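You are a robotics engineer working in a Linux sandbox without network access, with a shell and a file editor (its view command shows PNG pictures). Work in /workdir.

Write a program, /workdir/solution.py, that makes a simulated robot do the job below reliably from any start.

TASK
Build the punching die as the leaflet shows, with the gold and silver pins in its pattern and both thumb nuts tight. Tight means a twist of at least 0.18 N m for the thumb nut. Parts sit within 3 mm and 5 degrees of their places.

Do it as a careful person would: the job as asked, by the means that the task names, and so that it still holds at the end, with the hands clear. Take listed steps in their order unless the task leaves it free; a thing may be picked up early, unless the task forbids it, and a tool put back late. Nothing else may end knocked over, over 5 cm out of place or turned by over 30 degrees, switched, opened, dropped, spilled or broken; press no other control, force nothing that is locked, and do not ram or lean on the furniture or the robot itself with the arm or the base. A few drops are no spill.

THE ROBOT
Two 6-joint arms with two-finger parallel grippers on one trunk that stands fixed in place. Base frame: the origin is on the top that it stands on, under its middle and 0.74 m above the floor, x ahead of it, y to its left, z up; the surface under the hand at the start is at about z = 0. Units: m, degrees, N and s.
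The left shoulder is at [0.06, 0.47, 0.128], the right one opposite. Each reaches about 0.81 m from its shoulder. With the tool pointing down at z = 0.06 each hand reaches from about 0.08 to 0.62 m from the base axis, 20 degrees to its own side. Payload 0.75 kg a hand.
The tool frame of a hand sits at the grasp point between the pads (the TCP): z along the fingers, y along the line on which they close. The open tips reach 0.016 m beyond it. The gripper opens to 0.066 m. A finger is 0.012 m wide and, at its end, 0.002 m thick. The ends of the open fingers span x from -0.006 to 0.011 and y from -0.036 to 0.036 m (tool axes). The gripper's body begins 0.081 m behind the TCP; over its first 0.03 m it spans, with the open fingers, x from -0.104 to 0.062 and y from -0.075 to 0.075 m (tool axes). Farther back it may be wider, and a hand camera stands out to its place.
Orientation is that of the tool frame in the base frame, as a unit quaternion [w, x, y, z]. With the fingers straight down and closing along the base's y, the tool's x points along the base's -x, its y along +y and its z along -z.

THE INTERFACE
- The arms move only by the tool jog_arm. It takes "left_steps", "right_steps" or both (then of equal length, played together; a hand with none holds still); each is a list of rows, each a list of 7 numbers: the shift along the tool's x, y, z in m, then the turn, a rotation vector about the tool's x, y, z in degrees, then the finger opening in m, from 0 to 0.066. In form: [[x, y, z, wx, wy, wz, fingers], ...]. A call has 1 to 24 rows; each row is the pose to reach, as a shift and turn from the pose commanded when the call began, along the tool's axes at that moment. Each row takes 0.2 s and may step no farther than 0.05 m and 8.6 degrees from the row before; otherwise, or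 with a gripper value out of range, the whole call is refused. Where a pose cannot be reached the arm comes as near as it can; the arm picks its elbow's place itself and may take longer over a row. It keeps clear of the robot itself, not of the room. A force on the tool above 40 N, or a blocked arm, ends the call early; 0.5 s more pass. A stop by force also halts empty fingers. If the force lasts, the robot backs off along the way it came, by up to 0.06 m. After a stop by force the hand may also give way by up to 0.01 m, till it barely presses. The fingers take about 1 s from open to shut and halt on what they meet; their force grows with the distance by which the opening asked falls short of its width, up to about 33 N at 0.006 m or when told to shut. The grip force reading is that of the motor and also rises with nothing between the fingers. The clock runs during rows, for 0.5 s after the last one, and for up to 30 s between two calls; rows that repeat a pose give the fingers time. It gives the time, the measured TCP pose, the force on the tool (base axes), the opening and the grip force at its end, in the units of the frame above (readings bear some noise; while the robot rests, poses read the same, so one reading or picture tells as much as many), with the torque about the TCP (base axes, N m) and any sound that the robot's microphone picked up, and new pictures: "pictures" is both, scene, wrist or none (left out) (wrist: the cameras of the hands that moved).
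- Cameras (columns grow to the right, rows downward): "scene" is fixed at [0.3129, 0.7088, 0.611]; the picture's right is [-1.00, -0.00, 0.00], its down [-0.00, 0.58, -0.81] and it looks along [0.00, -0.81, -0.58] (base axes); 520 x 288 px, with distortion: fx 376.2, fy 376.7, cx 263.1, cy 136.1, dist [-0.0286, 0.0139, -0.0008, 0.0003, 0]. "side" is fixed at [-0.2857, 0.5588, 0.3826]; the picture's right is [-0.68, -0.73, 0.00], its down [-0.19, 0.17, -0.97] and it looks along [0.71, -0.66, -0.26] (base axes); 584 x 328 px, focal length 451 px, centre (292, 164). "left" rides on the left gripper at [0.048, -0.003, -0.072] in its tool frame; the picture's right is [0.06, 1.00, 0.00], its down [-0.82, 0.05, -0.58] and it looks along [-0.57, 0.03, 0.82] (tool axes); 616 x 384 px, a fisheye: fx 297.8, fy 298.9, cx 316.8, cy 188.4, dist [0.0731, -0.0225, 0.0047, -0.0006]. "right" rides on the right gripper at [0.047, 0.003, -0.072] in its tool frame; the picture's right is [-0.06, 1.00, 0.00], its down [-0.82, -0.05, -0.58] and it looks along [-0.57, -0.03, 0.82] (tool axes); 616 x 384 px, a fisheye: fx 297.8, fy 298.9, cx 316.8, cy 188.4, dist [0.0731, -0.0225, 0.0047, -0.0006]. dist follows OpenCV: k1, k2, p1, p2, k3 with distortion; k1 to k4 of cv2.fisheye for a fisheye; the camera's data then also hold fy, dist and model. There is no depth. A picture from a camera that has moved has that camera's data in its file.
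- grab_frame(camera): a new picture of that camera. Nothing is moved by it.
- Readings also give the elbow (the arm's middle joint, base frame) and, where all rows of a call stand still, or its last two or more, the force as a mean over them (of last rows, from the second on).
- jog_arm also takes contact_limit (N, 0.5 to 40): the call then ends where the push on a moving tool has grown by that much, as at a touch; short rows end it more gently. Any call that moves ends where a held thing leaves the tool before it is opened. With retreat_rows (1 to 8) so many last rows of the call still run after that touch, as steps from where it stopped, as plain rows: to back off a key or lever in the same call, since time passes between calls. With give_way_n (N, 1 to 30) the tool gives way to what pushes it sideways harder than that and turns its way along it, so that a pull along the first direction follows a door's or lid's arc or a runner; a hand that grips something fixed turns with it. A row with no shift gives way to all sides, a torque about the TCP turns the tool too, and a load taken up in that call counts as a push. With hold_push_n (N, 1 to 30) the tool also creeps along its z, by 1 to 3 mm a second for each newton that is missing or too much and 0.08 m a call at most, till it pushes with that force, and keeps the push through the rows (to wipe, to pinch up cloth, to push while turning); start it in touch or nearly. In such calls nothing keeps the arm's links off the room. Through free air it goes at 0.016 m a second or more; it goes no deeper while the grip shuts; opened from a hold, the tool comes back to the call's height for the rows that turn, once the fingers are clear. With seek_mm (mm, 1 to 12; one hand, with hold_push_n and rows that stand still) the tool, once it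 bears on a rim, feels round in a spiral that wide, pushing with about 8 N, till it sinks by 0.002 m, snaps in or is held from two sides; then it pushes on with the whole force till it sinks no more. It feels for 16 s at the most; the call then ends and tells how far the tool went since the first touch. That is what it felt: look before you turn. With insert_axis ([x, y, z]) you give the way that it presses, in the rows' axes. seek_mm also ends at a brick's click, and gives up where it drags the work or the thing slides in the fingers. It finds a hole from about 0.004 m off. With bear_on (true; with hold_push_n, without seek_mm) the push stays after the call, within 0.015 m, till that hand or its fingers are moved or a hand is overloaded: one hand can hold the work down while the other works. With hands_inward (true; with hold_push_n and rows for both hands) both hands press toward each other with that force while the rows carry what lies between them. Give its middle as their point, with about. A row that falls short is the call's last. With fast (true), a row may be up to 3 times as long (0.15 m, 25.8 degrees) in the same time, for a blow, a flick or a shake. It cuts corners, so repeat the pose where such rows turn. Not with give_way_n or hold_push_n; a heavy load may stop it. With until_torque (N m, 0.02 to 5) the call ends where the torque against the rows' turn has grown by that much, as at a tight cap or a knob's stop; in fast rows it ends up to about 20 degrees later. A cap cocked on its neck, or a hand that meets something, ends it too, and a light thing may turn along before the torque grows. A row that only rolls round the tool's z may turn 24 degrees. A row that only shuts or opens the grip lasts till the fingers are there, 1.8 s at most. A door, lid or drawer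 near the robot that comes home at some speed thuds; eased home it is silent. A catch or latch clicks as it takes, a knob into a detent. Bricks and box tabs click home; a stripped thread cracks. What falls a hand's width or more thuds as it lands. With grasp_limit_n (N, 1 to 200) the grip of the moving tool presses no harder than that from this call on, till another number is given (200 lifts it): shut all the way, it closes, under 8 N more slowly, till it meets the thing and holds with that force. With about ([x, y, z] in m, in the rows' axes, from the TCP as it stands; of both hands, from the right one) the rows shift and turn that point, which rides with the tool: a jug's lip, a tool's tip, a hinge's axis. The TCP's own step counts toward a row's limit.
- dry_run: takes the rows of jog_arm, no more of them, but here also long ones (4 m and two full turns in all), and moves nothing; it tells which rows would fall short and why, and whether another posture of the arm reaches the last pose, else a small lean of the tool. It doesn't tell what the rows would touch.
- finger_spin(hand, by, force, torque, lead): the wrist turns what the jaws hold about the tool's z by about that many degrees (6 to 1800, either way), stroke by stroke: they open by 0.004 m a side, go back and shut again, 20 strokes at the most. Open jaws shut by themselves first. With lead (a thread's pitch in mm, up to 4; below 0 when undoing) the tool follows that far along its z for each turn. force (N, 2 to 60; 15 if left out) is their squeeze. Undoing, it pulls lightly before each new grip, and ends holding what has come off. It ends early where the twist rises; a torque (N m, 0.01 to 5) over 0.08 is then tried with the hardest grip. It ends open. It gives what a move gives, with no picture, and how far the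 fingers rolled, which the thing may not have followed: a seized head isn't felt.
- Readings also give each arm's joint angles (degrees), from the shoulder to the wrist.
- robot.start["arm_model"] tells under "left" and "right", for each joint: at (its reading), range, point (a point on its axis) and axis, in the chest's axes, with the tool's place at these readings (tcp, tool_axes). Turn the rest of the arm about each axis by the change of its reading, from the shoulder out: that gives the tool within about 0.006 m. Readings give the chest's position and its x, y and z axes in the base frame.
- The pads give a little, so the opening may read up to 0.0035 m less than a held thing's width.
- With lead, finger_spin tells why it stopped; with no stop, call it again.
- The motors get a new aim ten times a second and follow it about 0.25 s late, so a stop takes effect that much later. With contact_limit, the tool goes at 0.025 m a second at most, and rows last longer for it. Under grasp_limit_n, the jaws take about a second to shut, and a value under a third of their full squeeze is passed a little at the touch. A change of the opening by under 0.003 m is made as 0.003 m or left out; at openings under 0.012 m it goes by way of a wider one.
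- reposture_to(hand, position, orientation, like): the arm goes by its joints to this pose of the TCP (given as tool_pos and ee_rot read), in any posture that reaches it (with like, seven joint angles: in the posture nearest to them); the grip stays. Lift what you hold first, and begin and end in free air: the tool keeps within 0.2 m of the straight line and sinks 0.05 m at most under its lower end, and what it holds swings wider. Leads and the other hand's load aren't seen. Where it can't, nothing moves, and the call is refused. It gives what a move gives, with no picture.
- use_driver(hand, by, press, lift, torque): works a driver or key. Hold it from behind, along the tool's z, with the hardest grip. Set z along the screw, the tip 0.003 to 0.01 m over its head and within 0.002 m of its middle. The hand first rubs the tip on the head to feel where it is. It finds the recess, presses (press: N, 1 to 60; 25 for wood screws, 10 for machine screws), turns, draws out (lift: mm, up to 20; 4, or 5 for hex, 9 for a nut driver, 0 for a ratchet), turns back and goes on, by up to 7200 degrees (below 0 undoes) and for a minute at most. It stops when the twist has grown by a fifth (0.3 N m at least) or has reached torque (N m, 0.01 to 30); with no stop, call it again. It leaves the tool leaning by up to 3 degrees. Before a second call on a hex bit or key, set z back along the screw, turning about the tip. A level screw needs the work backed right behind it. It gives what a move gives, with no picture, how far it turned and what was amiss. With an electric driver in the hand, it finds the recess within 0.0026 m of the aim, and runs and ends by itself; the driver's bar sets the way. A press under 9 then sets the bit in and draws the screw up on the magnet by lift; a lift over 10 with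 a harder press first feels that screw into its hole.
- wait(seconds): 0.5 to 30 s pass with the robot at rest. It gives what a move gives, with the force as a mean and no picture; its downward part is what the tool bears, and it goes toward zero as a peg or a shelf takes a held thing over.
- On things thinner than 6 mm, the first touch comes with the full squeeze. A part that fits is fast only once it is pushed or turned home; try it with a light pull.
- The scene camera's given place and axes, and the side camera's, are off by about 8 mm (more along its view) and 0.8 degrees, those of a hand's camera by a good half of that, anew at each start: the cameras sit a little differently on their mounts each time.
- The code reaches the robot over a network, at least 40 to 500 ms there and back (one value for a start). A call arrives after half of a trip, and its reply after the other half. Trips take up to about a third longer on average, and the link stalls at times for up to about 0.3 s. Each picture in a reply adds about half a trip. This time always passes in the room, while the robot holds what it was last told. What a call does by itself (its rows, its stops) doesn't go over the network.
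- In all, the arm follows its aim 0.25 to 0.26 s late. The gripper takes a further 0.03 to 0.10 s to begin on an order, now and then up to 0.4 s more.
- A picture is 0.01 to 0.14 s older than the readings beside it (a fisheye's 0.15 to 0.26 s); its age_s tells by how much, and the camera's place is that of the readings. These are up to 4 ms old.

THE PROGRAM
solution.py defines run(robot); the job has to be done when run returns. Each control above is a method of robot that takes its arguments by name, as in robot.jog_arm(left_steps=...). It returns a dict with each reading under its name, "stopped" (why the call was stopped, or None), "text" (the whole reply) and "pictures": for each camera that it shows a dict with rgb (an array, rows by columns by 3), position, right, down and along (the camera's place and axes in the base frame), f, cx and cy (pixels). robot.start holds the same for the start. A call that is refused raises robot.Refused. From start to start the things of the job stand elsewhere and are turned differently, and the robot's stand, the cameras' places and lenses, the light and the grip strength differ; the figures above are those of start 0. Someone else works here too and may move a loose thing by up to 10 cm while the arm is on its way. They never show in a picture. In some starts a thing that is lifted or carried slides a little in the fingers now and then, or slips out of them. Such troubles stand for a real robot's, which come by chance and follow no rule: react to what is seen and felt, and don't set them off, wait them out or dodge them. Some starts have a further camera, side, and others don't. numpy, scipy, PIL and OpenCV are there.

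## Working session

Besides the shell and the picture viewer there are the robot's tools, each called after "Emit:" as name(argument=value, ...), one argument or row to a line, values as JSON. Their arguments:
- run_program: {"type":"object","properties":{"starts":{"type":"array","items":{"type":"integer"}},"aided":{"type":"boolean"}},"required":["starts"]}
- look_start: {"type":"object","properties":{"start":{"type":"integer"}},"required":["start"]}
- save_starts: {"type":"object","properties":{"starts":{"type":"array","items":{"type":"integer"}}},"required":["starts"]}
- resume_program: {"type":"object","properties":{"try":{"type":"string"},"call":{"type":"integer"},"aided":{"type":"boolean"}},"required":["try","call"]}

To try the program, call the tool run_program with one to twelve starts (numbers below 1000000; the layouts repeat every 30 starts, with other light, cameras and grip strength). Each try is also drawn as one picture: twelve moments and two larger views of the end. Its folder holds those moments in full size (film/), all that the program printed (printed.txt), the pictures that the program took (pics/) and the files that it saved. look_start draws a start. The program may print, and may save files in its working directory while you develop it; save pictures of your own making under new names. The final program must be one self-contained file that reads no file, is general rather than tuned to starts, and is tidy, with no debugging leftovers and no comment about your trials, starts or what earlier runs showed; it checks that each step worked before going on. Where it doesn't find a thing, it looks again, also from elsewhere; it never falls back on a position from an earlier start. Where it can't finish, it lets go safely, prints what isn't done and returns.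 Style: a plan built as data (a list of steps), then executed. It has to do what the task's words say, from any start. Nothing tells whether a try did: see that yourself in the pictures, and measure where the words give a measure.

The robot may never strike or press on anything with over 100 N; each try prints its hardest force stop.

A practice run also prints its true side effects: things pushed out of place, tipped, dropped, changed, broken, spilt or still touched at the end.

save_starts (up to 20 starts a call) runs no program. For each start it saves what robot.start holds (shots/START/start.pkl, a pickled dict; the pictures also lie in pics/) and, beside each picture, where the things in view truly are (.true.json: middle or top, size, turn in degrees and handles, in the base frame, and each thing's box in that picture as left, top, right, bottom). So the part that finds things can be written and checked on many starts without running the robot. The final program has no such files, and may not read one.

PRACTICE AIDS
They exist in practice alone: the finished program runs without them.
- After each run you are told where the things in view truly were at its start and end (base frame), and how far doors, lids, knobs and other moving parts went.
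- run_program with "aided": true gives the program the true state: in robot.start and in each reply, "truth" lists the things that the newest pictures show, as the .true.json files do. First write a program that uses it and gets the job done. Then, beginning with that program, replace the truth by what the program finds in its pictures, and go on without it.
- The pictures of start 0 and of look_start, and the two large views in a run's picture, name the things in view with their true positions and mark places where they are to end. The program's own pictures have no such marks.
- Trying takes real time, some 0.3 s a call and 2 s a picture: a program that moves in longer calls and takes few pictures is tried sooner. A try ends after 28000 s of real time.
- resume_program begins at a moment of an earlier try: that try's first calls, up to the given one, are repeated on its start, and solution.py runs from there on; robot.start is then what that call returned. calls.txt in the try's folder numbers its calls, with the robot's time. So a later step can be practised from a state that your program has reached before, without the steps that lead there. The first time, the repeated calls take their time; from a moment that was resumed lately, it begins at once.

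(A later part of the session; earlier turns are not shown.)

```bash
cd /workdir && sed -n 1,420p src/f_job.py
```

```text
# ---------------------------------------------------------------- seeing

SEEN = 0.45                    # share of a thing's outline that has to lie on edges
OVER_ALL = POST_TOP + 22       # what travels keeps above this height
ASKEW = 6                      # a ring that leans more than this does not go onto a post
PADS = shift(3, 0, 12)         # where the pads bear, in the tool frame

# Standard deviations of twists.
ON_TABLE = np.array([1, 1, 0.02, 0.005, 0.005, 1])
FALLEN = np.array([0, 0, 7, 2, 3, 0])
TUMBLED = np.array([0, 0, 4, 8, 8, 0])
SEATED = np.array([0.3, 0.3, 0.1, 0.4, 0.4, 0])
SLID = np.array([3, 0.2, 4, 1, 4, 0.5])

# Places of the hand (x, y, z, yaw) from which the left or the right camera overlooks the table.
LOOKOUTS = {'left': ((265, 150, 290, 0), (215, 230, 260, 0), (350, 170, 260, 0), (170, 130, 270, 0)),
            'right': ((265, -150, 290, 0), (330, -365, 290, 90), (380, -170, 250, 0), (170, -130, 270, 0))}


class Bench:
    """The arms, the things on the table, and the ways to look at them."""

    def __init__(self, robot):
        self.world = world = World()
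        self.arms = {name: Arm(robot, world, name) for name in ('left', 'right')}
        self.one = {kind: Thing(world, kind) for kind in (DIE, TRAY, RACK, *BARS)}
        self.die, self.tray, self.rack = self.one[DIE], self.one[TRAY], self.one[RACK]
        riders = [Thing(world, kind, self.tray, offset) for kind, offset in ON_TRAY]
        riders += [Thing(world, GOLD_PIN, self.rack, shift(x, 0, RACK_FLOOR - 2)) for x in RACK_HOLES]
        for thing in riders:
            world.loosen(thing, SEATED + (0, 0, 2 * (thing.kind in PINS), 0, 0, 0))
        self.missed = None

    def other(self, arm):
        return self.arms['right' if arm.name == 'left' else 'left']

    def riders(self, base):
        return [thing for thing in self.world.things if thing.rides_on(base) and thing is not base]

    def room(self, points, but):
        """Distance from points to the nearest thing, other than those left out."""
        return min(thing.kind.shape.distance(carry(inverse(thing.pose()), points))
                   for thing in self.world.things if thing.known and thing not in but)

    def match(self, view, things, need=SEEN):
        """Fit things to a view; the map keeps the result only if the first of them is there."""
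        saved = self.world.save()
        snap(self, view, things)  #D
        shares = self.world.fit(view, things)
        overlay(self, view, things, shares, saved)  #D
        if shares[0] < need:
            self.world.restore(saved)
            return {}
        return dict(zip(things, shares))

    def wake(self, hand):
        """Find out how the camera sits on the hand, from the fingers in its pictures at several openings.

        One picture can mislead, so each in turn leads the fit, and the result that suits all of them is kept.
        """
        arm, looks, results = self.arms[hand], [], []
        arm.get_in_step()
        self.make_way(arm)
        for place, arm.grip in zip(LOOKOUTS[hand], (OPEN, 44, 22)):
            arm.travel(flat(*place) @ DOWN, OVER_ALL + 60)
            looks.append((arm.view(), Kind('fingers', finger_shape(arm.opening), (0, 0, 0), '')))
        fingers = Thing(self.world, None, arm.hand)
        self.world.loosen(arm.camera, (3, 3, 5, 0.4, 0.4, 0.4))
        before = self.world.save()
        for first in range(len(looks)):
            shares = []
            for view, fingers.kind in looks[first:] + looks[:first]:
                snap(self, view, [])  #D
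                shares.append(self.world.fit(view, [fingers])[0])
            log('wake', np.array(shares), untwist(inverse(twist(CAMERA_MOUNTS[hand])) @ arm.camera.offset))  #D
            results.append((np.mean(shares), self.world.save()))
            self.world.restore(before)
        self.world.things.remove(fingers)
        share, result = max(results, key=lambda pair: pair[0])
        if share < 0.7:
            raise Trouble(f'the {hand} camera does not show its fingers')
        self.world.restore(result)

    def make_way(self, arm):
        for other in self.arms.values():
            if other is not arm and other.hand.pose()[1, 3] * other.side < 350:
                other.travel(flat(240, 400 * other.side, 200, 0) @ DOWN, 200)

    def guesses(self, view, thing):
        """For each place at which a thing may be, the ways in which it may lie there."""
        kind, last = thing.kind, thing.pose()
        if not kind.round:
            base, heading = RAIL_TOP * (kind in BARS) / (1 + thing.fallen), yaw_of(last) if thing.known else 90
            for T in patches(view, kind.length, kind.width, kind.colour, base, kind.height):
                T = T @ turn(z=180 * (np.cos((yaw_of(T) - heading) * DEG) < 0))
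                ways = [turn(z=180)] if kind is TRAY and not thing.known else [shift(-20), shift(20)]
                yield [T, *(T @ way for way in ways)]
            return
        found = [pair for z in (0, TRAY.height, DIE.height) for pair in circles(view, kind, z, last[:2, 3])]
        axis = np.linspace((0, 0, 1), (0, 0, kind.height), 12)
        free = [T for _, T in sorted(found, key=lambda pair: -pair[0]) if self.room(carry(T, axis), [thing]) > 0
                and (T[2, 3] == 0 or self.room(carry(T, [(0, 0, -1)]), [thing]) < 0)]
        leaning = [flat(0, 0, kind.height + 4, way) @ turn(y=22) @ shift(z=-kind.height) for way in range(0, 360, 45)]
        for T in free[:4]:
            yield [T, *(T @ way for way in leaning if kind in RINGS)]
        if kind.tall:
            for T in patches(view, kind.height, kind.girth, kind.colour, 3, kind.girth / 2):
                yield [T @ turn(z=way) @ kind.on_side for way in ((0, 180) if kind in PINS else (0, 45, 90, 135))]

    def spot(self, view, thing):
        """Look for a thing anywhere in a view. One view says little about tilts, so doubt is kept."""
        before, was_known, best, last = self.world.save(), thing.known, (0.6, None), thing.pose()
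        kind, group = thing.kind, [thing, *self.riders(thing)]
        for ways in self.guesses(view, thing):
            for T in ways:
                askew = lean_of(T) > ASKEW
                doubt = ON_TABLE * (60, 60, 1, 1, 1, 20) + TUMBLED * askew + FALLEN * (thing.fallen and kind in BARS)
                self.world.put(thing, None, T, doubt, flat(*carry(T, kind.middle), yaw_of(T)))
                self.world.anchor(view, thing, 4)
                rough = self.world.doubt.copy()
                snap(self, view, group)  #D
                shares = self.world.fit(view, group)
                overlay(self, view, group, shares, before)  #D
                share = (shares[0] + np.median(shares)) / 2 - 0.08 * askew
                share -= kind.round * np.linalg.norm((thing.pose() - last)[:2, 3]) / FAR_OFF
                clear = self.room(carry(thing.pose(), [kind.middle]), group) > kind.tall * kind.girth / 4
                _TRUE.append((share, clear, askew, thing.pose()))  #D
                if share > best[0] and (clear or not thing.fallen):
                    self.world.doubt = rough
                    self.world.anchor(view, thing, 1.5)
                    best = share, self.world.save()
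                self.world.restore(before)
            if best[0] > 0.8 and not kind.round:
                break
        thing.known = was_known
        if best[1]:
            self.world.restore(best[1])
            for member in group:
                member.known = True
        return best[1] is not None

    def overlook(self, arm, thing, closer):
        """A pose of the hand from which its camera has the whole length of a thing in view."""
        x, y, _ = carry(thing.pose(), thing.kind.middle)
        bearing = np.arctan2(y - arm.joints.shoulder[1], x - arm.joints.shoulder[0]) / DEG
        if thing.kind.round:
            look = flat(x, y, OVER_ALL, bearing) @ shift(-45) if closer else flat(x, y, 260, bearing) @ shift(-70)
        else:
            look = flat(x, y, 260, bearing + (yaw_of(thing.pose()) - bearing) % 180 - 90) @ shift(-35)
        return arm.raised(look @ DOWN, 0)

    def search(self, arm, thing, first=0):
        """Look from one place after another until a thing has been seen from end to end, a small one from close by."""
        places = [flat(*place) @ DOWN for place in np.roll(LOOKOUTS[arm.name], -first, 0)]
        self.make_way(arm)
        arm.grip = OPEN
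        for place in [None] * (thing.known or thing.fallen) + places:
            for closer in (False, True):
                arm.travel(self.overlook(arm, thing, closer) if closer or place is None else place, OVER_ALL + 60)
                view = arm.view()
                if not self.spot(view, thing):
                    break
                ends = carry(thing.pose(), [(x * thing.kind.length / 2, 0, thing.kind.height) for x in (-1, 1)])
                if closer or (view.shows(view.pixels(ends)).all() and not thing.kind.round):
                    return True
        return False

    def find(self, hand, kind, first=0):
        if not self.search(self.arms[hand], self.one[kind], first):
            raise Trouble(f'the {kind.name} is nowhere to be seen')

    def find_again(self, thing):
        """Search for a thing that has been moved or has fallen, with the free hands, the nearer one first."""
        arms = sorted(self.arms.values(), key=lambda arm: -arm.side * thing.pose()[1, 3])
        thing.fallen |= thing.kind.round
        if not any(self.search(arm, thing) for arm in arms if not self.riders(arm.hand)):
            raise Trouble(f'the {thing.kind.name} is nowhere to be seen')
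        log('found again', thing.kind, untwist(thing.pose()))  #D

    def learn_arm(self, hand):
        """See the die from several sides: how it seems to move tells the errors of the joint readings."""
        arm = self.arms[hand]
        self.find(hand, DIE)
        for x, y, z, yaw in ((40, 35, 210, 0), (170, 0, 170, -70), (110, 30, 135, 10)):
            arm.travel(self.die.pose() @ flat(x * arm.side, y, z, yaw * arm.side - 90) @ DOWN, OVER_ALL)
            self.observe(arm, self.die, (0.1, 4))
            log('learn', arm.joints.offset, untwist(self.die.pose())[[0, 1, 5]])  #D

    def sort_pins(self):
        """Tell the gold pins in the rack from the silver ones: they are longer, so their heads stand higher."""
        pins = self.riders(self.rack)
        for along, ahead in ((-70, -40), (70, -40), (-30, 10), (30, 10), (-120, -60), (120, -60)):
            arm = self.arms['left' if along > 0 else 'right']
            x, y, _ = carry(self.rack.pose(), (along, 0, 0))
            self.make_way(arm)
            arm.travel(arm.raised(shift(x + ahead, y, 190) @ DOWN, 0), OVER_ALL)
            self.observe(arm, self.rack, (2, 8))
            pins.sort(key=lambda pin: pin.offset[2, 3])
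            log('heights', np.array([pin.offset[2, 3] for pin in self.riders(self.rack)]))  #D
            if along > 0 and pins[4].offset[2, 3] - pins[3].offset[2, 3] > 1.8:
                for number, pin in enumerate(pins):
                    pin.kind = SILVER_PIN if number < 4 else GOLD_PIN
                    self.world.put(pin, self.rack, self.rack.pose() @ shift(pin.offset[0, 3], 0, RACK_FLOOR), SEATED)
                return
        raise Trouble('the gold pins cannot be told from the silver ones')

    def observe(self, arm, thing, doubts=(2, 6), others=()):
        """Measure a thing on the table, all that rides on it, and any others, from where the hand is."""
        view = arm.view()
        for doubt in doubts:
            self.world.loosen(thing, ON_TABLE * (doubt, doubt, 1, 1, 1, doubt / 3))
            view.shares = self.match(view, [thing, *self.riders(thing), *others])
            if view.shares:
                return view
        self.missed = thing
        raise Trouble(f'the {thing.kind.name} is not where it was')

    def look_at(self, arm, part, doubts):
        """Measure a part that lies somewhere, along with what it lies on."""
        if self.observe(arm, part.base or part, doubts).shares[part] < 0.35:
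            if part.base is self.tray:
                self.missed = part
            raise Trouble(f'the {part.kind.name} is not where it was')

    def measure_held(self, arm, part, view, looseness):
        """Find out how a part lies between the pads; if it is not where it was, it may have slid."""
        before = carry(part.offset, part.kind.feet)  #D
        for sigmas, need in ((looseness, 0.7 if part.kind in BARS else SEEN), (SLID, SEEN)):
            self.world.loosen(part, sigmas, arm.hand.pose() @ PADS)
            if self.match(view, [part], need):
                log('  held', untwist(inverse(PADS) @ part.offset @ DOWN)[:3], carry(part.offset, part.kind.feet) - before, 'w', arm.opening)  #D
                return
        raise Trouble(f'the {part.kind.name} has slipped')


# ---------------------------------------------------------------- handling

# Where one try after another aims, along the tool's x and y, in units of the part's play.
FEELERS = np.array(((0, 0), (0, 0), (-1, 0), (1, 0), (0, -1), (0, 1), (-2, 0), (2, 0)))
TIGHT, TIGHT_ENOUGH, SNUG = 0.3, 0.25, 0.16    # N m as read, of which the wrist's friction is about 0.04
NUT_BEARS = 84.5                               # below this height a nut may meet the pressure bar


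class Hands(Bench):
    """Taking, carrying and fitting parts."""

    def choose(self, arm, options, opening, but, rise):
        """Of (cost, hand pose) pairs, the pose with level jaws, easy reach and room for the gripper, or None."""
        least, best, points = np.inf, None, gripper_points(opening)
        for cost, T in options:
            angles = arm.angles_for(shift(z=rise) @ T)
            if angles is not None and arm.angles_for(T) is not None:
                cost += max(50 - angles[2], 0) + abs(angles[5]) / 30 + 200 * abs(T[2, 1])
                if cost < least and (room := self.room(carry(T, points), but)) > 0.5:
                    least, best = min((least, best), (cost + 3 * max(8 - room, 0), T), key=lambda pair: pair[0])
        if best is not None: log('choose', least, self.room(carry(best, points), but), arm.angles_for(best))  #D
        return best

    def grip_for(self, arm, part, may_lean=False):
        """The hand's pose for the best grip on a part, or None. A nut is taken on the axis of the last joint."""
        kind, options = part.kind, []
        for lean in (0, 10, 20) if kind in PINS else (0, 10, 18, 26) if may_lean and kind.round else (0,):
            tips = max(kind.tips, 0.6 + 5 * np.sin(lean * DEG) - part.pose()[2, 3] * (kind in BARS))
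            grip = shift(z=tips + 4) @ turn(y=-lean) @ DOWN @ inverse(PADS) @ shift(3 * (kind is NUT))
            options += [(lean / 2 + abs(along) / 4, part.pose() @ flat(along, 0, 0, yaw) @ grip)
                        for along in ((0,) if kind.round else (0, -20, 20, -40, 40, -60, 60)) for yaw in kind.headings]
        return self.choose(arm, options, kind.width + 12, (part, part.base), 40)

    def close_in(self, arm, part):
        """Bring the open fingers round a part."""
        kind, hold = part.kind, self.grip_for(arm, part)
        if hold is None and (hold := self.grip_for(arm, part, True)) is None:
            self.missed = None if part.base else part
            raise Trouble(f'the {arm.name} hand cannot get at the {kind.name}')
        log('pick', kind.name)  #D
        grip, height = inverse(part.pose()) @ hold, kind.height - kind.tips + 4
        above = shift(z=height + 20) @ hold
        self.make_way(arm)
        arm.grip = OPEN if self.room(carry(above, gripper_points(OPEN)), [part]) > 6 else kind.width + 12
        arm.travel(above, OVER_ALL + 16)
        self.look_at(arm, part, (2, 6))
        arm.grip = kind.width + 12
        arm.slide(arm.hover(part.pose() @ grip, height))
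        self.look_at(arm, part, (0.2, 2))
        arm.aim(part.pose() @ grip, carry(PADS, kind.feet / 5), 0.8, height, 6)
        arm.dip((arm.hand.pose() - part.pose() @ grip)[2, 3], push=2)
        self.look_at(arm, part, (0.2, 2))
        log('closed in', untwist(inverse(grip) @ inverse(part.pose()) @ arm.hand.pose()))  #D

    def shut_on(self, arm, part):
        arm.set_grip(0)
        log('grip', arm.opening)  #D
        if not part.kind.fits(arm.opening):
            raise Trouble(f'the fingers missed the {part.kind.name}')

    def pick(self, arm, part):
        """Take a part, which the fingers draw to their middle, and lift it."""
        self.close_in(arm, part)
        self.shut_on(arm, part)
        hand = arm.hand.pose()
        lies = inverse(hand) @ part.pose()
        pinched = (inverse(lies) @ PADS)[:3, 3] * (not part.kind.round, 0, 1)
        centred = hand @ shift(y=-carry(lies, pinched)[1]) @ lies
        part.fallen, part.home = False, (part.base, part.pose())
        doubts = (0.7, 0.4, 0.5, 1, 1, 1) if part.kind.round else (2.5, 0.4, 1.2, 1, 1, 1)
        self.world.put(part, arm.hand, centred, doubts, hand @ PADS)
        arm.slide(shift(z=40) @ hand, free=False)
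        if part.kind not in PINS:
            self.measure_held(arm, part, arm.view(), (0.3, 0.1, 0.3, 0.2, 0.5, 0.2))

    def travel_with(self, arm, part, goal):
        """Carry a part over everything to where the hand is at the goal."""
        arm.travel(goal, OVER_ALL + (goal - goal @ part.offset)[2, 3] - min(part.kind.tips, 0))

    def let_go(self, arm, width):
        arm.set_grip(width + 10)
        arm.slide(shift(z=max(30, OVER_ALL - arm.hand.pose()[2, 3])) @ arm.hand.pose(), free=False)

    def set_down(self, arm, part):
        """Put a part on a free spot of the table that both hands can reach."""
        kind, line = part.kind, np.linspace(*part.kind.feet[[0, -1]], 9) + (0, 0, 5)
        spots = [flat(x, y, 0, 90) for x in range(210, 400, 10) for y in range(-90, 100, 15)]
        spots = [T for T in spots
                 if all(a.angles_for(shift(*T[:2, 3], 90) @ DOWN) is not None for a in self.arms.values())]
        spot = max(spots, key=lambda T: min(self.room(carry(T, line), [part]), 45) - abs(T[1, 3]) / 20 - T[0, 3] / 50)
        options = [(0, spot @ turn(z=yaw) @ inverse(part.offset)) for yaw in kind.headings]
        hold = self.choose(arm, options, kind.width + 10, [part], 50)
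        if hold is None:
            raise Trouble(f'there is no room to put the {kind.name} down')
        self.make_way(arm)
        self.travel_with(arm, part, arm.hover(hold, 8 - min(kind.tips, 0)))
        self.measure_held(arm, part, arm.view(), (1, 0.2, 1, 0.5, 1.5, 0))
        arm.dip(part.pose()[2, 3] + 1.5, push=1)
        log('down', untwist(part.pose()))  #D
        self.world.put(part, None, flat(*part.pose()[:2, 3], 0, yaw_of(part.pose())), ON_TABLE)
        self.let_go(arm, kind.width)

    def fetch(self, arm, part):
        """Get a part into the hand. One that lies awkwardly is first moved to a free spot, by either hand."""
        other = self.other(arm)
        if not part.known:
            self.find_again(part)
        if part.base not in (arm.hand, other.hand):
            takers = ((arm, False), (other, False), (arm, True), (other, True))
            self.pick(next((a for a, lean in takers if self.grip_for(a, part, lean) is not None), arm), part)
        holder = arm if part.base is arm.hand else other
        if holder is other or (part.kind in RINGS and max(map(lean_of, (DOWN @ part.offset, part.home[1]))) > ASKEW):
            self.set_down(holder, part)
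            self.pick(arm, part)

    def foot_height(self, part, onto):
        return carry(inverse(onto.pose()) @ part.pose(), part.kind.feet)[:, 2].max()

    def watch(self, arm, bar):
        """Measure a bar over the die with both cameras: its own hand's one sees it only from end on."""
        other = self.other(arm)
        other.travel(other.raised(self.die.pose() @ flat(215 * other.side, 0, 135, -90) @ DOWN, 0), OVER_ALL)
        self.measure_held(arm, bar, arm.view(), (0.3, 0.1, 0.3, 0.2, 1.5, 0.2))
        self.world.loosen(bar, (1.5, 0, 0, 0, 0, 0))
        before = carry(inverse(self.die.pose()) @ bar.pose(), bar.kind.feet)  #D
        self.observe(other, self.die, (0.3, 3), [bar])
        log('watched', before, carry(inverse(self.die.pose()) @ bar.pose(), bar.kind.feet) - before, untwist(inverse(PADS) @ bar.offset @ DOWN)[:3], 'die', untwist(self.die.pose()))  #D

    def thread(self, arm, part, onto, x, mouth, seat):
        """Start a held part on its post or in its hole. Gives the hand's pose for each height of the part."""
        kind = part.kind
        options = [(0, onto.pose() @ flat(x, 0, seat, yaw) @ inverse(part.offset)) for yaw in kind.headings]
        hold = self.choose(arm, options, kind.width + 10, (part, onto), mouth - seat + 25)
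        if hold is None:
            raise Trouble(f'the {arm.name} hand cannot get at the place of the {kind.name}')
        heading = yaw_of(inverse(onto.pose()) @ hold @ part.offset)
        log('thread', kind.name)  #D

        def goal(z, y=0):
            return onto.pose() @ flat(x, y, z, heading) @ inverse(part.offset)

        self.make_way(arm)
        for attempt, nudge in enumerate(FEELERS * kind.play):
            if attempt:
                arm.slide(shift(z=14 if kind.round else 6) @ arm.hand.pose(), 6, free=False)
            if kind.round or not attempt:
                self.travel_with(arm, part, arm.raised(goal(mouth + 20, 65), 0))
                self.measure_held(arm, part, self.observe(arm, self.die), (0.6, 0.2, 0.6, 0.5, 1.5, 0.3))
                arm.travel(arm.hover(goal(mouth), 4), goal(mouth + 16)[2, 3])
            if kind.round:
                self.observe(arm, self.die, (0.1, 2))
            else:
                self.watch(arm, part)
            arm.aim(goal(mouth) @ shift(*nudge), carry(part.offset, kind.feet), 0.3 if kind in PINS else 0.45, 3.5, 16)
            left = arm.dip(self.foot_height(part, onto) - mouth + 7, slack=3, push=1)
            if attempt and left > 4 and arm.shake_down(3) > 1.5:
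                arm.shake_down(4)
            if kind is NUT:
                arm.roll_to(SWING)
            self.measure_held(arm, part, arm.view(), (0.3, 0.1, 0.3, 0.2, 0.2 if kind in PINS else 1.5, 0.2))
            log('dipped', attempt, carry(inverse(onto.pose() @ flat(x, 0, mouth, heading)) @ part.pose(), kind.feet) - kind.feet)  #D
            if self.foot_height(part, onto) < mouth - (0.8 if kind is NUT else 3):
                return goal
            if kind is NUT:
                arm.roll_to(-SWING)
        raise Trouble(f'the {kind.name} does not go in')

    def work_down(self, arm, bar, goal, level):
        """Shake a bar down past a level; where an end catches, ease it back and try a little aside."""
        for nudge in FEELERS:
            arm.slide(arm.hover(goal(level), 4.5), 6, free=False)
            arm.aim(goal(level) @ shift(*nudge), carry(bar.offset, bar.kind.feet), 0.5, 3.5, 2)
            arm.shake_down(self.foot_height(bar, self.die) - level + 5)
            self.measure_held(arm, bar, arm.view(), (0.3, 0.1, 0.3, 0.2, 2, 0.2))
            log('worked', level, nudge, carry(inverse(self.die.pose()) @ bar.pose(), bar.kind.feet)[:, 1:])  #D
            if self.foot_height(bar, self.die) < level - 1.5:
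                return
        raise Trouble(f'the {bar.kind.name} jams on the posts')

    def lower(self, arm, part, goal, seat):
        """Bring a part that has been started down to its seat; a nut stays where its thread has caught."""
        if part.kind in BARS:
            for level in sorted({POST_STEP, seat + 6}, reverse=True):
                self.work_down(arm, part, goal, level)
        elif part.kind is not NUT:
```

```bash
cd /workdir && sed -n 420,624p src/f_job.py; cat src/z_dev.py; cat build.py
```

```text
        elif part.kind is not NUT:
            arm.slide(arm.hover(goal(seat), 3), 6, free=False)
            left = arm.dip((arm.hand.pose() - goal(seat))[2, 3] + 0.5, push=3)
            log('seated', left)  #D
            if left > 6:
                arm.shake_down(left)

    def sits(self, arm, part, place, at_hand):
        """Whether a part shows at its place on the die, from where the hand is or else from other sides."""
        for yaw in [None] * at_hand + [-90, -90 - 60 * arm.side]:
            if yaw is not None:
                look = self.die.pose() @ flat(place[0, 3], 0, OVER_ALL + 15, yaw) @ shift(-15) @ DOWN
                self.make_way(arm)
                arm.grip = OPEN
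                arm.travel(arm.raised(look, 0), OVER_ALL)
            self.world.put(part, self.die, self.die.pose() @ place, (0.3, 0.3, 2, 0.1, 0.1, 0.05))
            share = self.observe(arm, self.die).shares[part]
            log('mounted', share, untwist(inverse(place) @ part.offset))  #D
            if share > SEEN and (part.offset - place)[2, 3] < (3.5 if part.kind in PINS else 2):
                self.world.put(part, self.die, self.die.pose() @ place, (0.3, 0.3, 0.1, 0.05, 0.05, 0.1))
                return True
        self.lose(part)
        return False

    def lose(self, part):
        """A part that fell right over its peg or hole is looked for there first; any other has to be searched for."""
        (base, home), part.fallen = part.home, True
        if base and np.linalg.norm((part.pose() - home)[:2, 3]) < 12:
            self.world.put(part, base, home, SEATED + ON_TABLE * 3)
        else:
            self.world.put(part, None, flat(*part.pose()[:2, 3], 0, yaw_of(part.pose())), ON_TABLE)
            part.known = False

    def stroke(self, arm, nut, wanted):
        """Roll a gripped nut on, in shorter steps as it comes to bear, till it takes a torque or the fingers slip."""
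        peak, end, opening = 0, SWING, arm.opening
        twists = []  #D
        while arm.told[5] < end - 1 and peak < wanted:
            step = 3 if nut.torques else 6 if peak > SNUG else 20 if nut.offset[2, 3] < NUT_BEARS else 100
            step = min(step, end - arm.told[5])
            felt = arm.roll_to(arm.told[5] + step)
            twists.append(felt)  #D
            if abs(arm.opening - opening) > 1.5 or felt < peak - 0.1 and peak > SNUG:
                break
            peak = max(peak, felt)
            nut.nudge(np.array([0, 0, -step / 360 * PITCH, 0, 0, 0]))
            if peak > 0.2 or nut.torques:
                end = min(end, arm.told[5] + 70)
        log('stroke', np.array(twists), 'w', opening, arm.opening)  #D
        if peak > SNUG and nut.offset[2, 3] < NUT_BEARS:
            nut.torques += (peak,)
        return peak


class Job(Hands):
    """The steps of the plan, and what is done after a mishap."""

    part = None

    def mount(self, kind, hand, onto, x, mouth, seat):
        """Fetch a part, start it at the height of the mouth, lower it to its seat and see that it sits."""
        arm, onto = self.arms[hand], self.one[onto]
        place = shift(x, 0, seat + (0 if onto is self.die else onto.offset[2, 3]))
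        self.part = part = self.part or min(
            (thing for thing in self.world.things if thing.kind is kind and not thing.rides_on(self.die)),
            key=lambda thing: np.linalg.norm(thing.pose()[:3, 3] - arm.joints.shoulder))
        over_place = np.linalg.norm((self.die.pose() @ place - part.pose())[:2, 3]) < 8
        if over_place and not part.rides_on(arm.hand) and self.sits(arm, part, place, False):
            return
        self.fetch(arm, part)
        if onto is not self.die:
            self.world.loosen(onto, (0.2, 0.2, 0, 0, 0, 0.08))
        self.lower(arm, part, self.thread(arm, part, onto, x, mouth, seat), seat)
        self.world.put(part, self.die, self.die.pose() @ place, SEATED)
        self.let_go(arm, kind.width)
        if not self.sits(arm, part, place, True):
            raise Trouble(f'the {kind.name} does not sit in its place')

    def screw(self, hand, wanted, down_to=0):
        """Turn the nut on that hand's post, stroke by stroke, until it takes a torque or is down to a height.

        A nut that runs freely is held on the axis of the last joint, one that bears in the middle of the pads,
        and each time at another angle, as the pads slip on the corners of its knurl.
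        """
        arm = self.arms[hand]
        nut, = (part for part in self.riders(self.die) if part.kind is NUT and part.offset[0, 3] * arm.side > 0)
        self.world.loosen(nut, (0.5, 0.5, 1, 0, 0, 0))
        self.close_in(arm, nut)
        for _ in range(16):
            arm.set_grip(NUT.width + 12)
            arm.roll_to(11 * len(nut.torques) - SWING)
            idle = arm.robot.last[hand + '_moment'][2]  #D
            self.world.loosen(nut, (0.3, 0.3, 0.3, 0, 0, 0))
            self.look_at(arm, nut, (0.3, 2))
            log('nut at', hand, nut.offset[2, 3], 'idle', idle, 'die', untwist(self.die.pose())[[0, 1, 5]])  #D
            if nut.offset[2, 3] < down_to:
                return self.let_go(arm, NUT.width)
            hold = nut.pose() @ shift(z=NUT.tips + FINGER_TIP[2]) @ DOWN
            hold = hold @ turn(z=yaw_of(inverse(hold) @ arm.hand.pose())) @ shift(-PADS[0, 3] * bool(nut.torques))
            arm.aim(hold, [(0, 0, PADS[2, 3])], 0.5, 0, 4)
            if (high := (arm.hand.pose() - hold)[2, 3]) > 1:
                arm.dip(high + 0.5, push=1)
            log('  on nut', untwist(inverse(hold) @ arm.hand.pose()))  #D
            self.shut_on(arm, nut)
            peak = self.stroke(arm, nut, wanted)
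            if nut.torques and (peak >= wanted or sum(torque >= TIGHT_ENOUGH for torque in nut.torques) > 2):
                return self.let_go(arm, NUT.width)
        raise Trouble(f'the {hand} thumb nut does not get tight')

    def stand_clear(self):
        self.make_way(None)

    def take_stock(self):
        """Find out what the hands still hold, and lift them clear."""
        for arm in self.arms.values():
            arm.set_grip(arm.grip)
            for part in self.riders(arm.hand):
                if not part.kind.fits(arm.opening):
                    self.lose(part)
            if arm.grip == 0 and not self.riders(arm.hand):
                arm.set_grip(arm.opening + 10)
            arm.travel(arm.raised(arm.hand.pose(), OVER_ALL + 50), 0)

    def carry_out(self, step, mishaps):
        """Do one step of the plan, trying it again after a mishap. Gives what went wrong in the end, if anything."""
        self.part, mishap = None, None
        for _ in range(6):
            try:
                if mishap:
                    self.take_stock()
                    missed, self.missed = self.missed, None
                    if missed:
                        self.find_again(missed)
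                getattr(self, step[0])(*step[1:])
                return None
            except mishaps as error:
                mishap = error
                log('TROUBLE', error)  #D
        return mishap

    def give_up(self, mishaps):
        """Put down what the hands hold and take them out of the way."""
        try:
            self.take_stock()
            for arm in self.arms.values():
                for part in self.riders(arm.hand):
                    self.set_down(arm, part)
            self.stand_clear()
        except mishaps as error:
            print(f'The hands could not be cleared: {error}.')


# ---------------------------------------------------------------- the plan

def on_posts(kind, seat):
    return [('mount', kind, hand, DIE, x, POST_TOP, seat) for hand, x in POSTS.items()]


def over_posts(kind, seat):
    return 'mount', kind, 'right', DIE, 0, POST_TOP, seat


def in_holes(kind, holes):
    return [('mount', kind, 'left' if hole <= 4 else 'right', PIN_CARRIER, PIN_HOLES[hole - 1], 8, 18 - kind.height)
            for hole in holes]


PLAN = [
    ('wake', 'left'),
    ('wake', 'right'),
    ('learn_arm', 'right'),
    *(('find', 'right', bar, 1) for bar in BARS),
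    ('find', 'right', RACK, 2),
    ('learn_arm', 'left'),
    ('find', 'left', TRAY, 1),
    ('sort_pins',),
    *on_posts(SPACER, 18),
    over_posts(GUIDE_BAR, 23),
    *on_posts(BUFFER, 37),
    over_posts(PIN_CARRIER, 57),
    *in_holes(GOLD_PIN, (1, 3, 8, 6)),
    *in_holes(SILVER_PIN, (7, 5, 2, 4)),
    over_posts(PRESSURE_BAR, 75),
    *on_posts(NUT, 89),
    ('screw', 'right', TIGHT, NUT_BEARS),
    ('screw', 'left', TIGHT),
    ('screw', 'right', TIGHT),
    ('screw', 'left', TIGHT_ENOUGH),
    ('stand_clear',),
]


def describe(step):
    return ' '.join(getattr(word, 'name', word) for word in step[:3] if isinstance(word, (str, Kind)))


def run(robot):
    job, mishaps = Job(robot), (Trouble, robot.Refused, np.linalg.LinAlgError)
    for number, step in enumerate(PLAN):
        mishap = job.carry_out(step, mishaps)
        if mishap:
            print(f'Stopped because {mishap}. Not done: {"; ".join(map(describe, PLAN[number:-1]))}.')
            job.give_up(mishaps)
            return
    print('The punching die is built and both thumb nuts are tight.')


# ======== development harness (not part of the final program)
import pickle, traceback, base64, zlib, time, os
np.set_printoptions(precision=2, suppress=True, linewidth=200)
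Kind.__repr__ = lambda s: s.name
_TRUE = []
MOVES = []; _LOG = []; _N = [0]; _ROBOT = [None]
def log(*a):
    a = [round(float(x), 2) if isinstance(x, (float, np.floating)) else x for x in a]
    a = [x.ravel() if isinstance(x, np.ndarray) else x for x in a]
    with open('log.txt', 'a') as f: print(f'[{_ROBOT[0].count if _ROBOT[0] else 0}]', *a, file=f)
class _Counted:
    def __init__(s, robot, count): s.r = robot; s.count = count; s.start = robot.start; s.Refused = robot.Refused; s.last = robot.start
    def __getattr__(s, name):
        f = getattr(s.r, name)
        def call(**kw):
            s.count += 1; s.last = f(**kw)
            extra = [l for l in s.last['text'].split('\n') if l and not l.startswith(('left_', 'right_', 'chest', 'time', 'left joints', 'right joints'))]
            if extra or name not in ('jog_arm', 'reposture_to'): log('TEXT', name, {k: v for k, v in kw.items() if 'steps' not in k}, extra, s.last['stopped'])
            if 'truth' in s.last and kw.get('pictures', 'none') != 'none':
                with open('truth.pkl', 'ab') as g: pickle.dump((s.count, s.last['truth']), g)
            return s.last
        return call
def _state(job):
    plain = (int, float, bool, str, np.ndarray, type(None), np.floating, np.bool_, tuple)
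    fr = job.world.frames; kinds = {id(v): k for k, v in globals().items() if isinstance(v, Kind)}
    def enc(v):
        if isinstance(v, Frame): return ('F', fr.index(v))
        if isinstance(v, Kind): return ('K', kinds.get(id(v)))
        if isinstance(v, tuple): return ('T', [enc(u) for u in v])
        if isinstance(v, plain): return ('V', v)
    def attrs(o): return {k: enc(v) for k, v in vars(o).items() if enc(v)}
    return dict(frames=[attrs(f) for f in fr], arms={k: attrs(a) for k, a in job.arms.items()}, job=attrs(job), doubt=job.world.doubt.astype(np.float64))
def _load(job, st):
    fr = job.world.frames
    while len(fr) < len(st['frames']): Frame(job.world, None, shift())
    def dec(e): return tuple(map(dec, e[1])) if e[0] == 'T' else fr[e[1]] if e[0] == 'F' else globals().get(e[1] or '') if e[0] == 'K' else e[1]
    for o, a in [*zip(fr, st['frames']), *((job.arms[k], a) for k, a in st['arms'].items()), (job, st['job'])]:
        for k, e in a.items(): setattr(o, k, dec(e))
    job.world.doubt = st['doubt']
def snap(job, view, things):
    _N[0] += 1
    if _ROBOT[0] is None: return
    st = _state(job)
    if not os.path.exists(f'v{view.call}.png'): cv2.imwrite(f'v{view.call}.png', view.image[..., ::-1].astype(np.uint8))
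    with open('fits.pkl', 'ab') as f: pickle.dump(zlib.compress(pickle.dumps(dict(n=_N[0], call=view.call, opening=view.opening, hand=[k for k, a in job.arms.items() if a.camera is view.camera][0], things=[job.world.frames.index(t) for t in things], state=st)), 1), f)
def overlay(job, view, things, shares, saved):
    ch = ''
    if hasattr(job.world, 'last'):
        ch = f'prior {np.linalg.norm(job.world.last[2]):.1f} n {len(job.world.last[1])}'
    log(f' fit#{_N[0]}', ' '.join(f'{t.kind.name[:6]}:{s:.2f}' for t, s in zip(things, shares) if s > 0 or t is things[0]), ch)
STRESS = False
def _stress(job, robot):
    """practice only: let go of parts at moments like those of real slips"""
    rng = np.random.default_rng(int(abs(robot.start['left_tool_pos'][0] * 1e4 + robot.start['pictures']['left']['f'] * 100)))
    plan = {}; dropped = {}
    real_pick, real_jog = Hands.pick, Arm.jog
    def pick(self, arm, part):
        plan.clear()
        if dropped.get(id(part), 0) < 1 and rng.random() < (0.15 if part.kind in PINS else 0.5):
            plan.update(part=part, mode='down' if part.kind in PINS else rng.choice(['lift', 'rise', 'rise'] + ['down'] * (part.kind in RINGS)))
        real_pick(self, arm, part)
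    def jog(self, moves, pictures='none'):
        part, row = plan.get('part'), None
        if part is not None and part.base is self.hand and len(moves) > 3:
            T0 = chain(self.joints.shoulder, self.told)[0]
            z = np.array([(T0 @ twist(m))[2, 3] - T0[2, 3] for m in moves]) + part.pose()[2, 3]; risen = z - part.home[1][2, 3]
            away = np.linalg.norm((part.pose() - part.home[1])[:2, 3]) > 30 or np.linalg.norm(moves[-1][:3]) > 110
            if plan['mode'] == 'lift': row = np.flatnonzero(risen > rng.uniform(15, 32))
            if plan['mode'] == 'rise' and risen[-1] != risen[0] and len(moves) > 8: row = np.flatnonzero(risen > rng.uniform(42, 85))
            if plan['mode'] == 'down' and away: row = np.flatnonzero((z < rng.uniform(50, 95)) & (np.arange(len(z)) > z.argmax()))
        if row is None or not len(row): return real_jog(self, moves, pictures)
        row = row[0]; moves = list(moves)[:row + 2]; moves += moves[-1:] * (len(moves) < 23)
        rows = [[*(m[:3] / 1000).tolist(), *m[3:].tolist(), float(part.kind.width + 6) / 1000 * (i >= row - 1)] for i, m in enumerate(moves)]
        self.read(self.robot.jog_arm(**{self.name + '_steps': rows}))
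        log('DROP', part.kind, plan['mode'], z[row], part.pose()[:3, 3]); dropped[id(part)] = 1; plan.clear()
        self.told, self.in_step = self.joints.angles.copy(), False
        raise Trouble(f'practice drop of the {part.kind.name}')
    Hands.pick, Arm.jog = pick, jog
RESUME = None
LAST = None
def run(robot):
    first, count, st = RESUME if RESUME else (0, 0, None)
    robot = _ROBOT[0] = _Counted(robot, count)
    job = Job(robot); t0 = time.time()
    if STRESS: _stress(job, robot)
    if st:
        _load(job, pickle.loads(zlib.decompress(base64.b64decode(st))))
    try:
        if first < 0:
            number, step = -1, ()
            return experiment(job, robot)
        for number, step in list(enumerate(PLAN))[first:LAST]:
            with open('checks.pkl', 'ab') as f: pickle.dump((number, robot.count, base64.b64encode(zlib.compress(pickle.dumps(_state(job))))), f)
            log('STEP', number, *step, 't', robot.last['time_s'], 'real', time.time() - t0, time.strftime('%X'))
            mishaps = (Trouble, robot.Refused, np.linalg.LinAlgError)
            if mishap := job.carry_out(step, mishaps):
                print('GAVE UP at', number, describe(step), robot.count); job.give_up(mishaps); return
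        for t in job.one.values(): log('MAP', t.kind, untwist(t.pose())[[0, 1, 5]])
        print('all steps done', robot.count, robot.last['time_s'])
    except Exception as e:
        log(traceback.format_exc()); print('failed at', number, *step[:3], repr(e))
    finally:
        pickle.dump(MOVES, open('moves.pkl', 'wb'))
#!/usr/bin/env python3
"""build.py [final] [resume RUN STEP]"""
import sys,glob,pickle,re
a=sys.argv[1:]
src=''.join(open(f).read() for f in sorted(glob.glob('/workdir/src/[a-y]_*.py')))
if 'final' in a:
    src=''.join(l for l in src.splitlines(True) if not l.rstrip().endswith('#D'))
else:
    dev=open('/workdir/src/z_dev.py').read()
    if 'resume' in a:
        run,step=a[a.index('resume')+1:][:2];r=run.split('/')+['*'];d=glob.glob(f'/workdir/runs/{int(r[0]):03d}_start{r[1]}')[0];f=open(d+'/checks.pkl','rb')
        while True:
            c=pickle.load(f)
            if c[0]==int(step): break
        if 'as' in a: c=(int(a[a.index('as')+1]),*c[1:])
        dev=dev.replace('RESUME = None',f'RESUME = {c!r}');print('resume',d.split('/')[-1],'call',c[1])
    if 'exp' in a:
        import zlib,base64
        run,n,file=a[a.index('exp')+1:][:3];r=run.split('/')+['*'];d=glob.glob(f'/workdir/runs/{int(r[0]):03d}_start{r[1]}')[0];f=open(d+'/fits.pkl','rb')
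        while True:
            e=pickle.loads(zlib.decompress(pickle.load(f)))
            if e['n']==int(n): break
        c=(-1,e['call'],base64.b64encode(zlib.compress(pickle.dumps(e['state']))))
        dev=dev.replace('RESUME = None',f'RESUME = {c!r}')+open(file).read();print('resume',d.split('/')[-1],'call',c[1])
    if 'stress' in a: dev=dev.replace('STRESS = False','STRESS = True')
    if 'upto' in a: dev=dev.replace('LAST = None','LAST = '+a[a.index('upto')+1])
    src+=dev
open('/workdir/solution.py','w').write(src);compile(src,'solution.py','exec')
```

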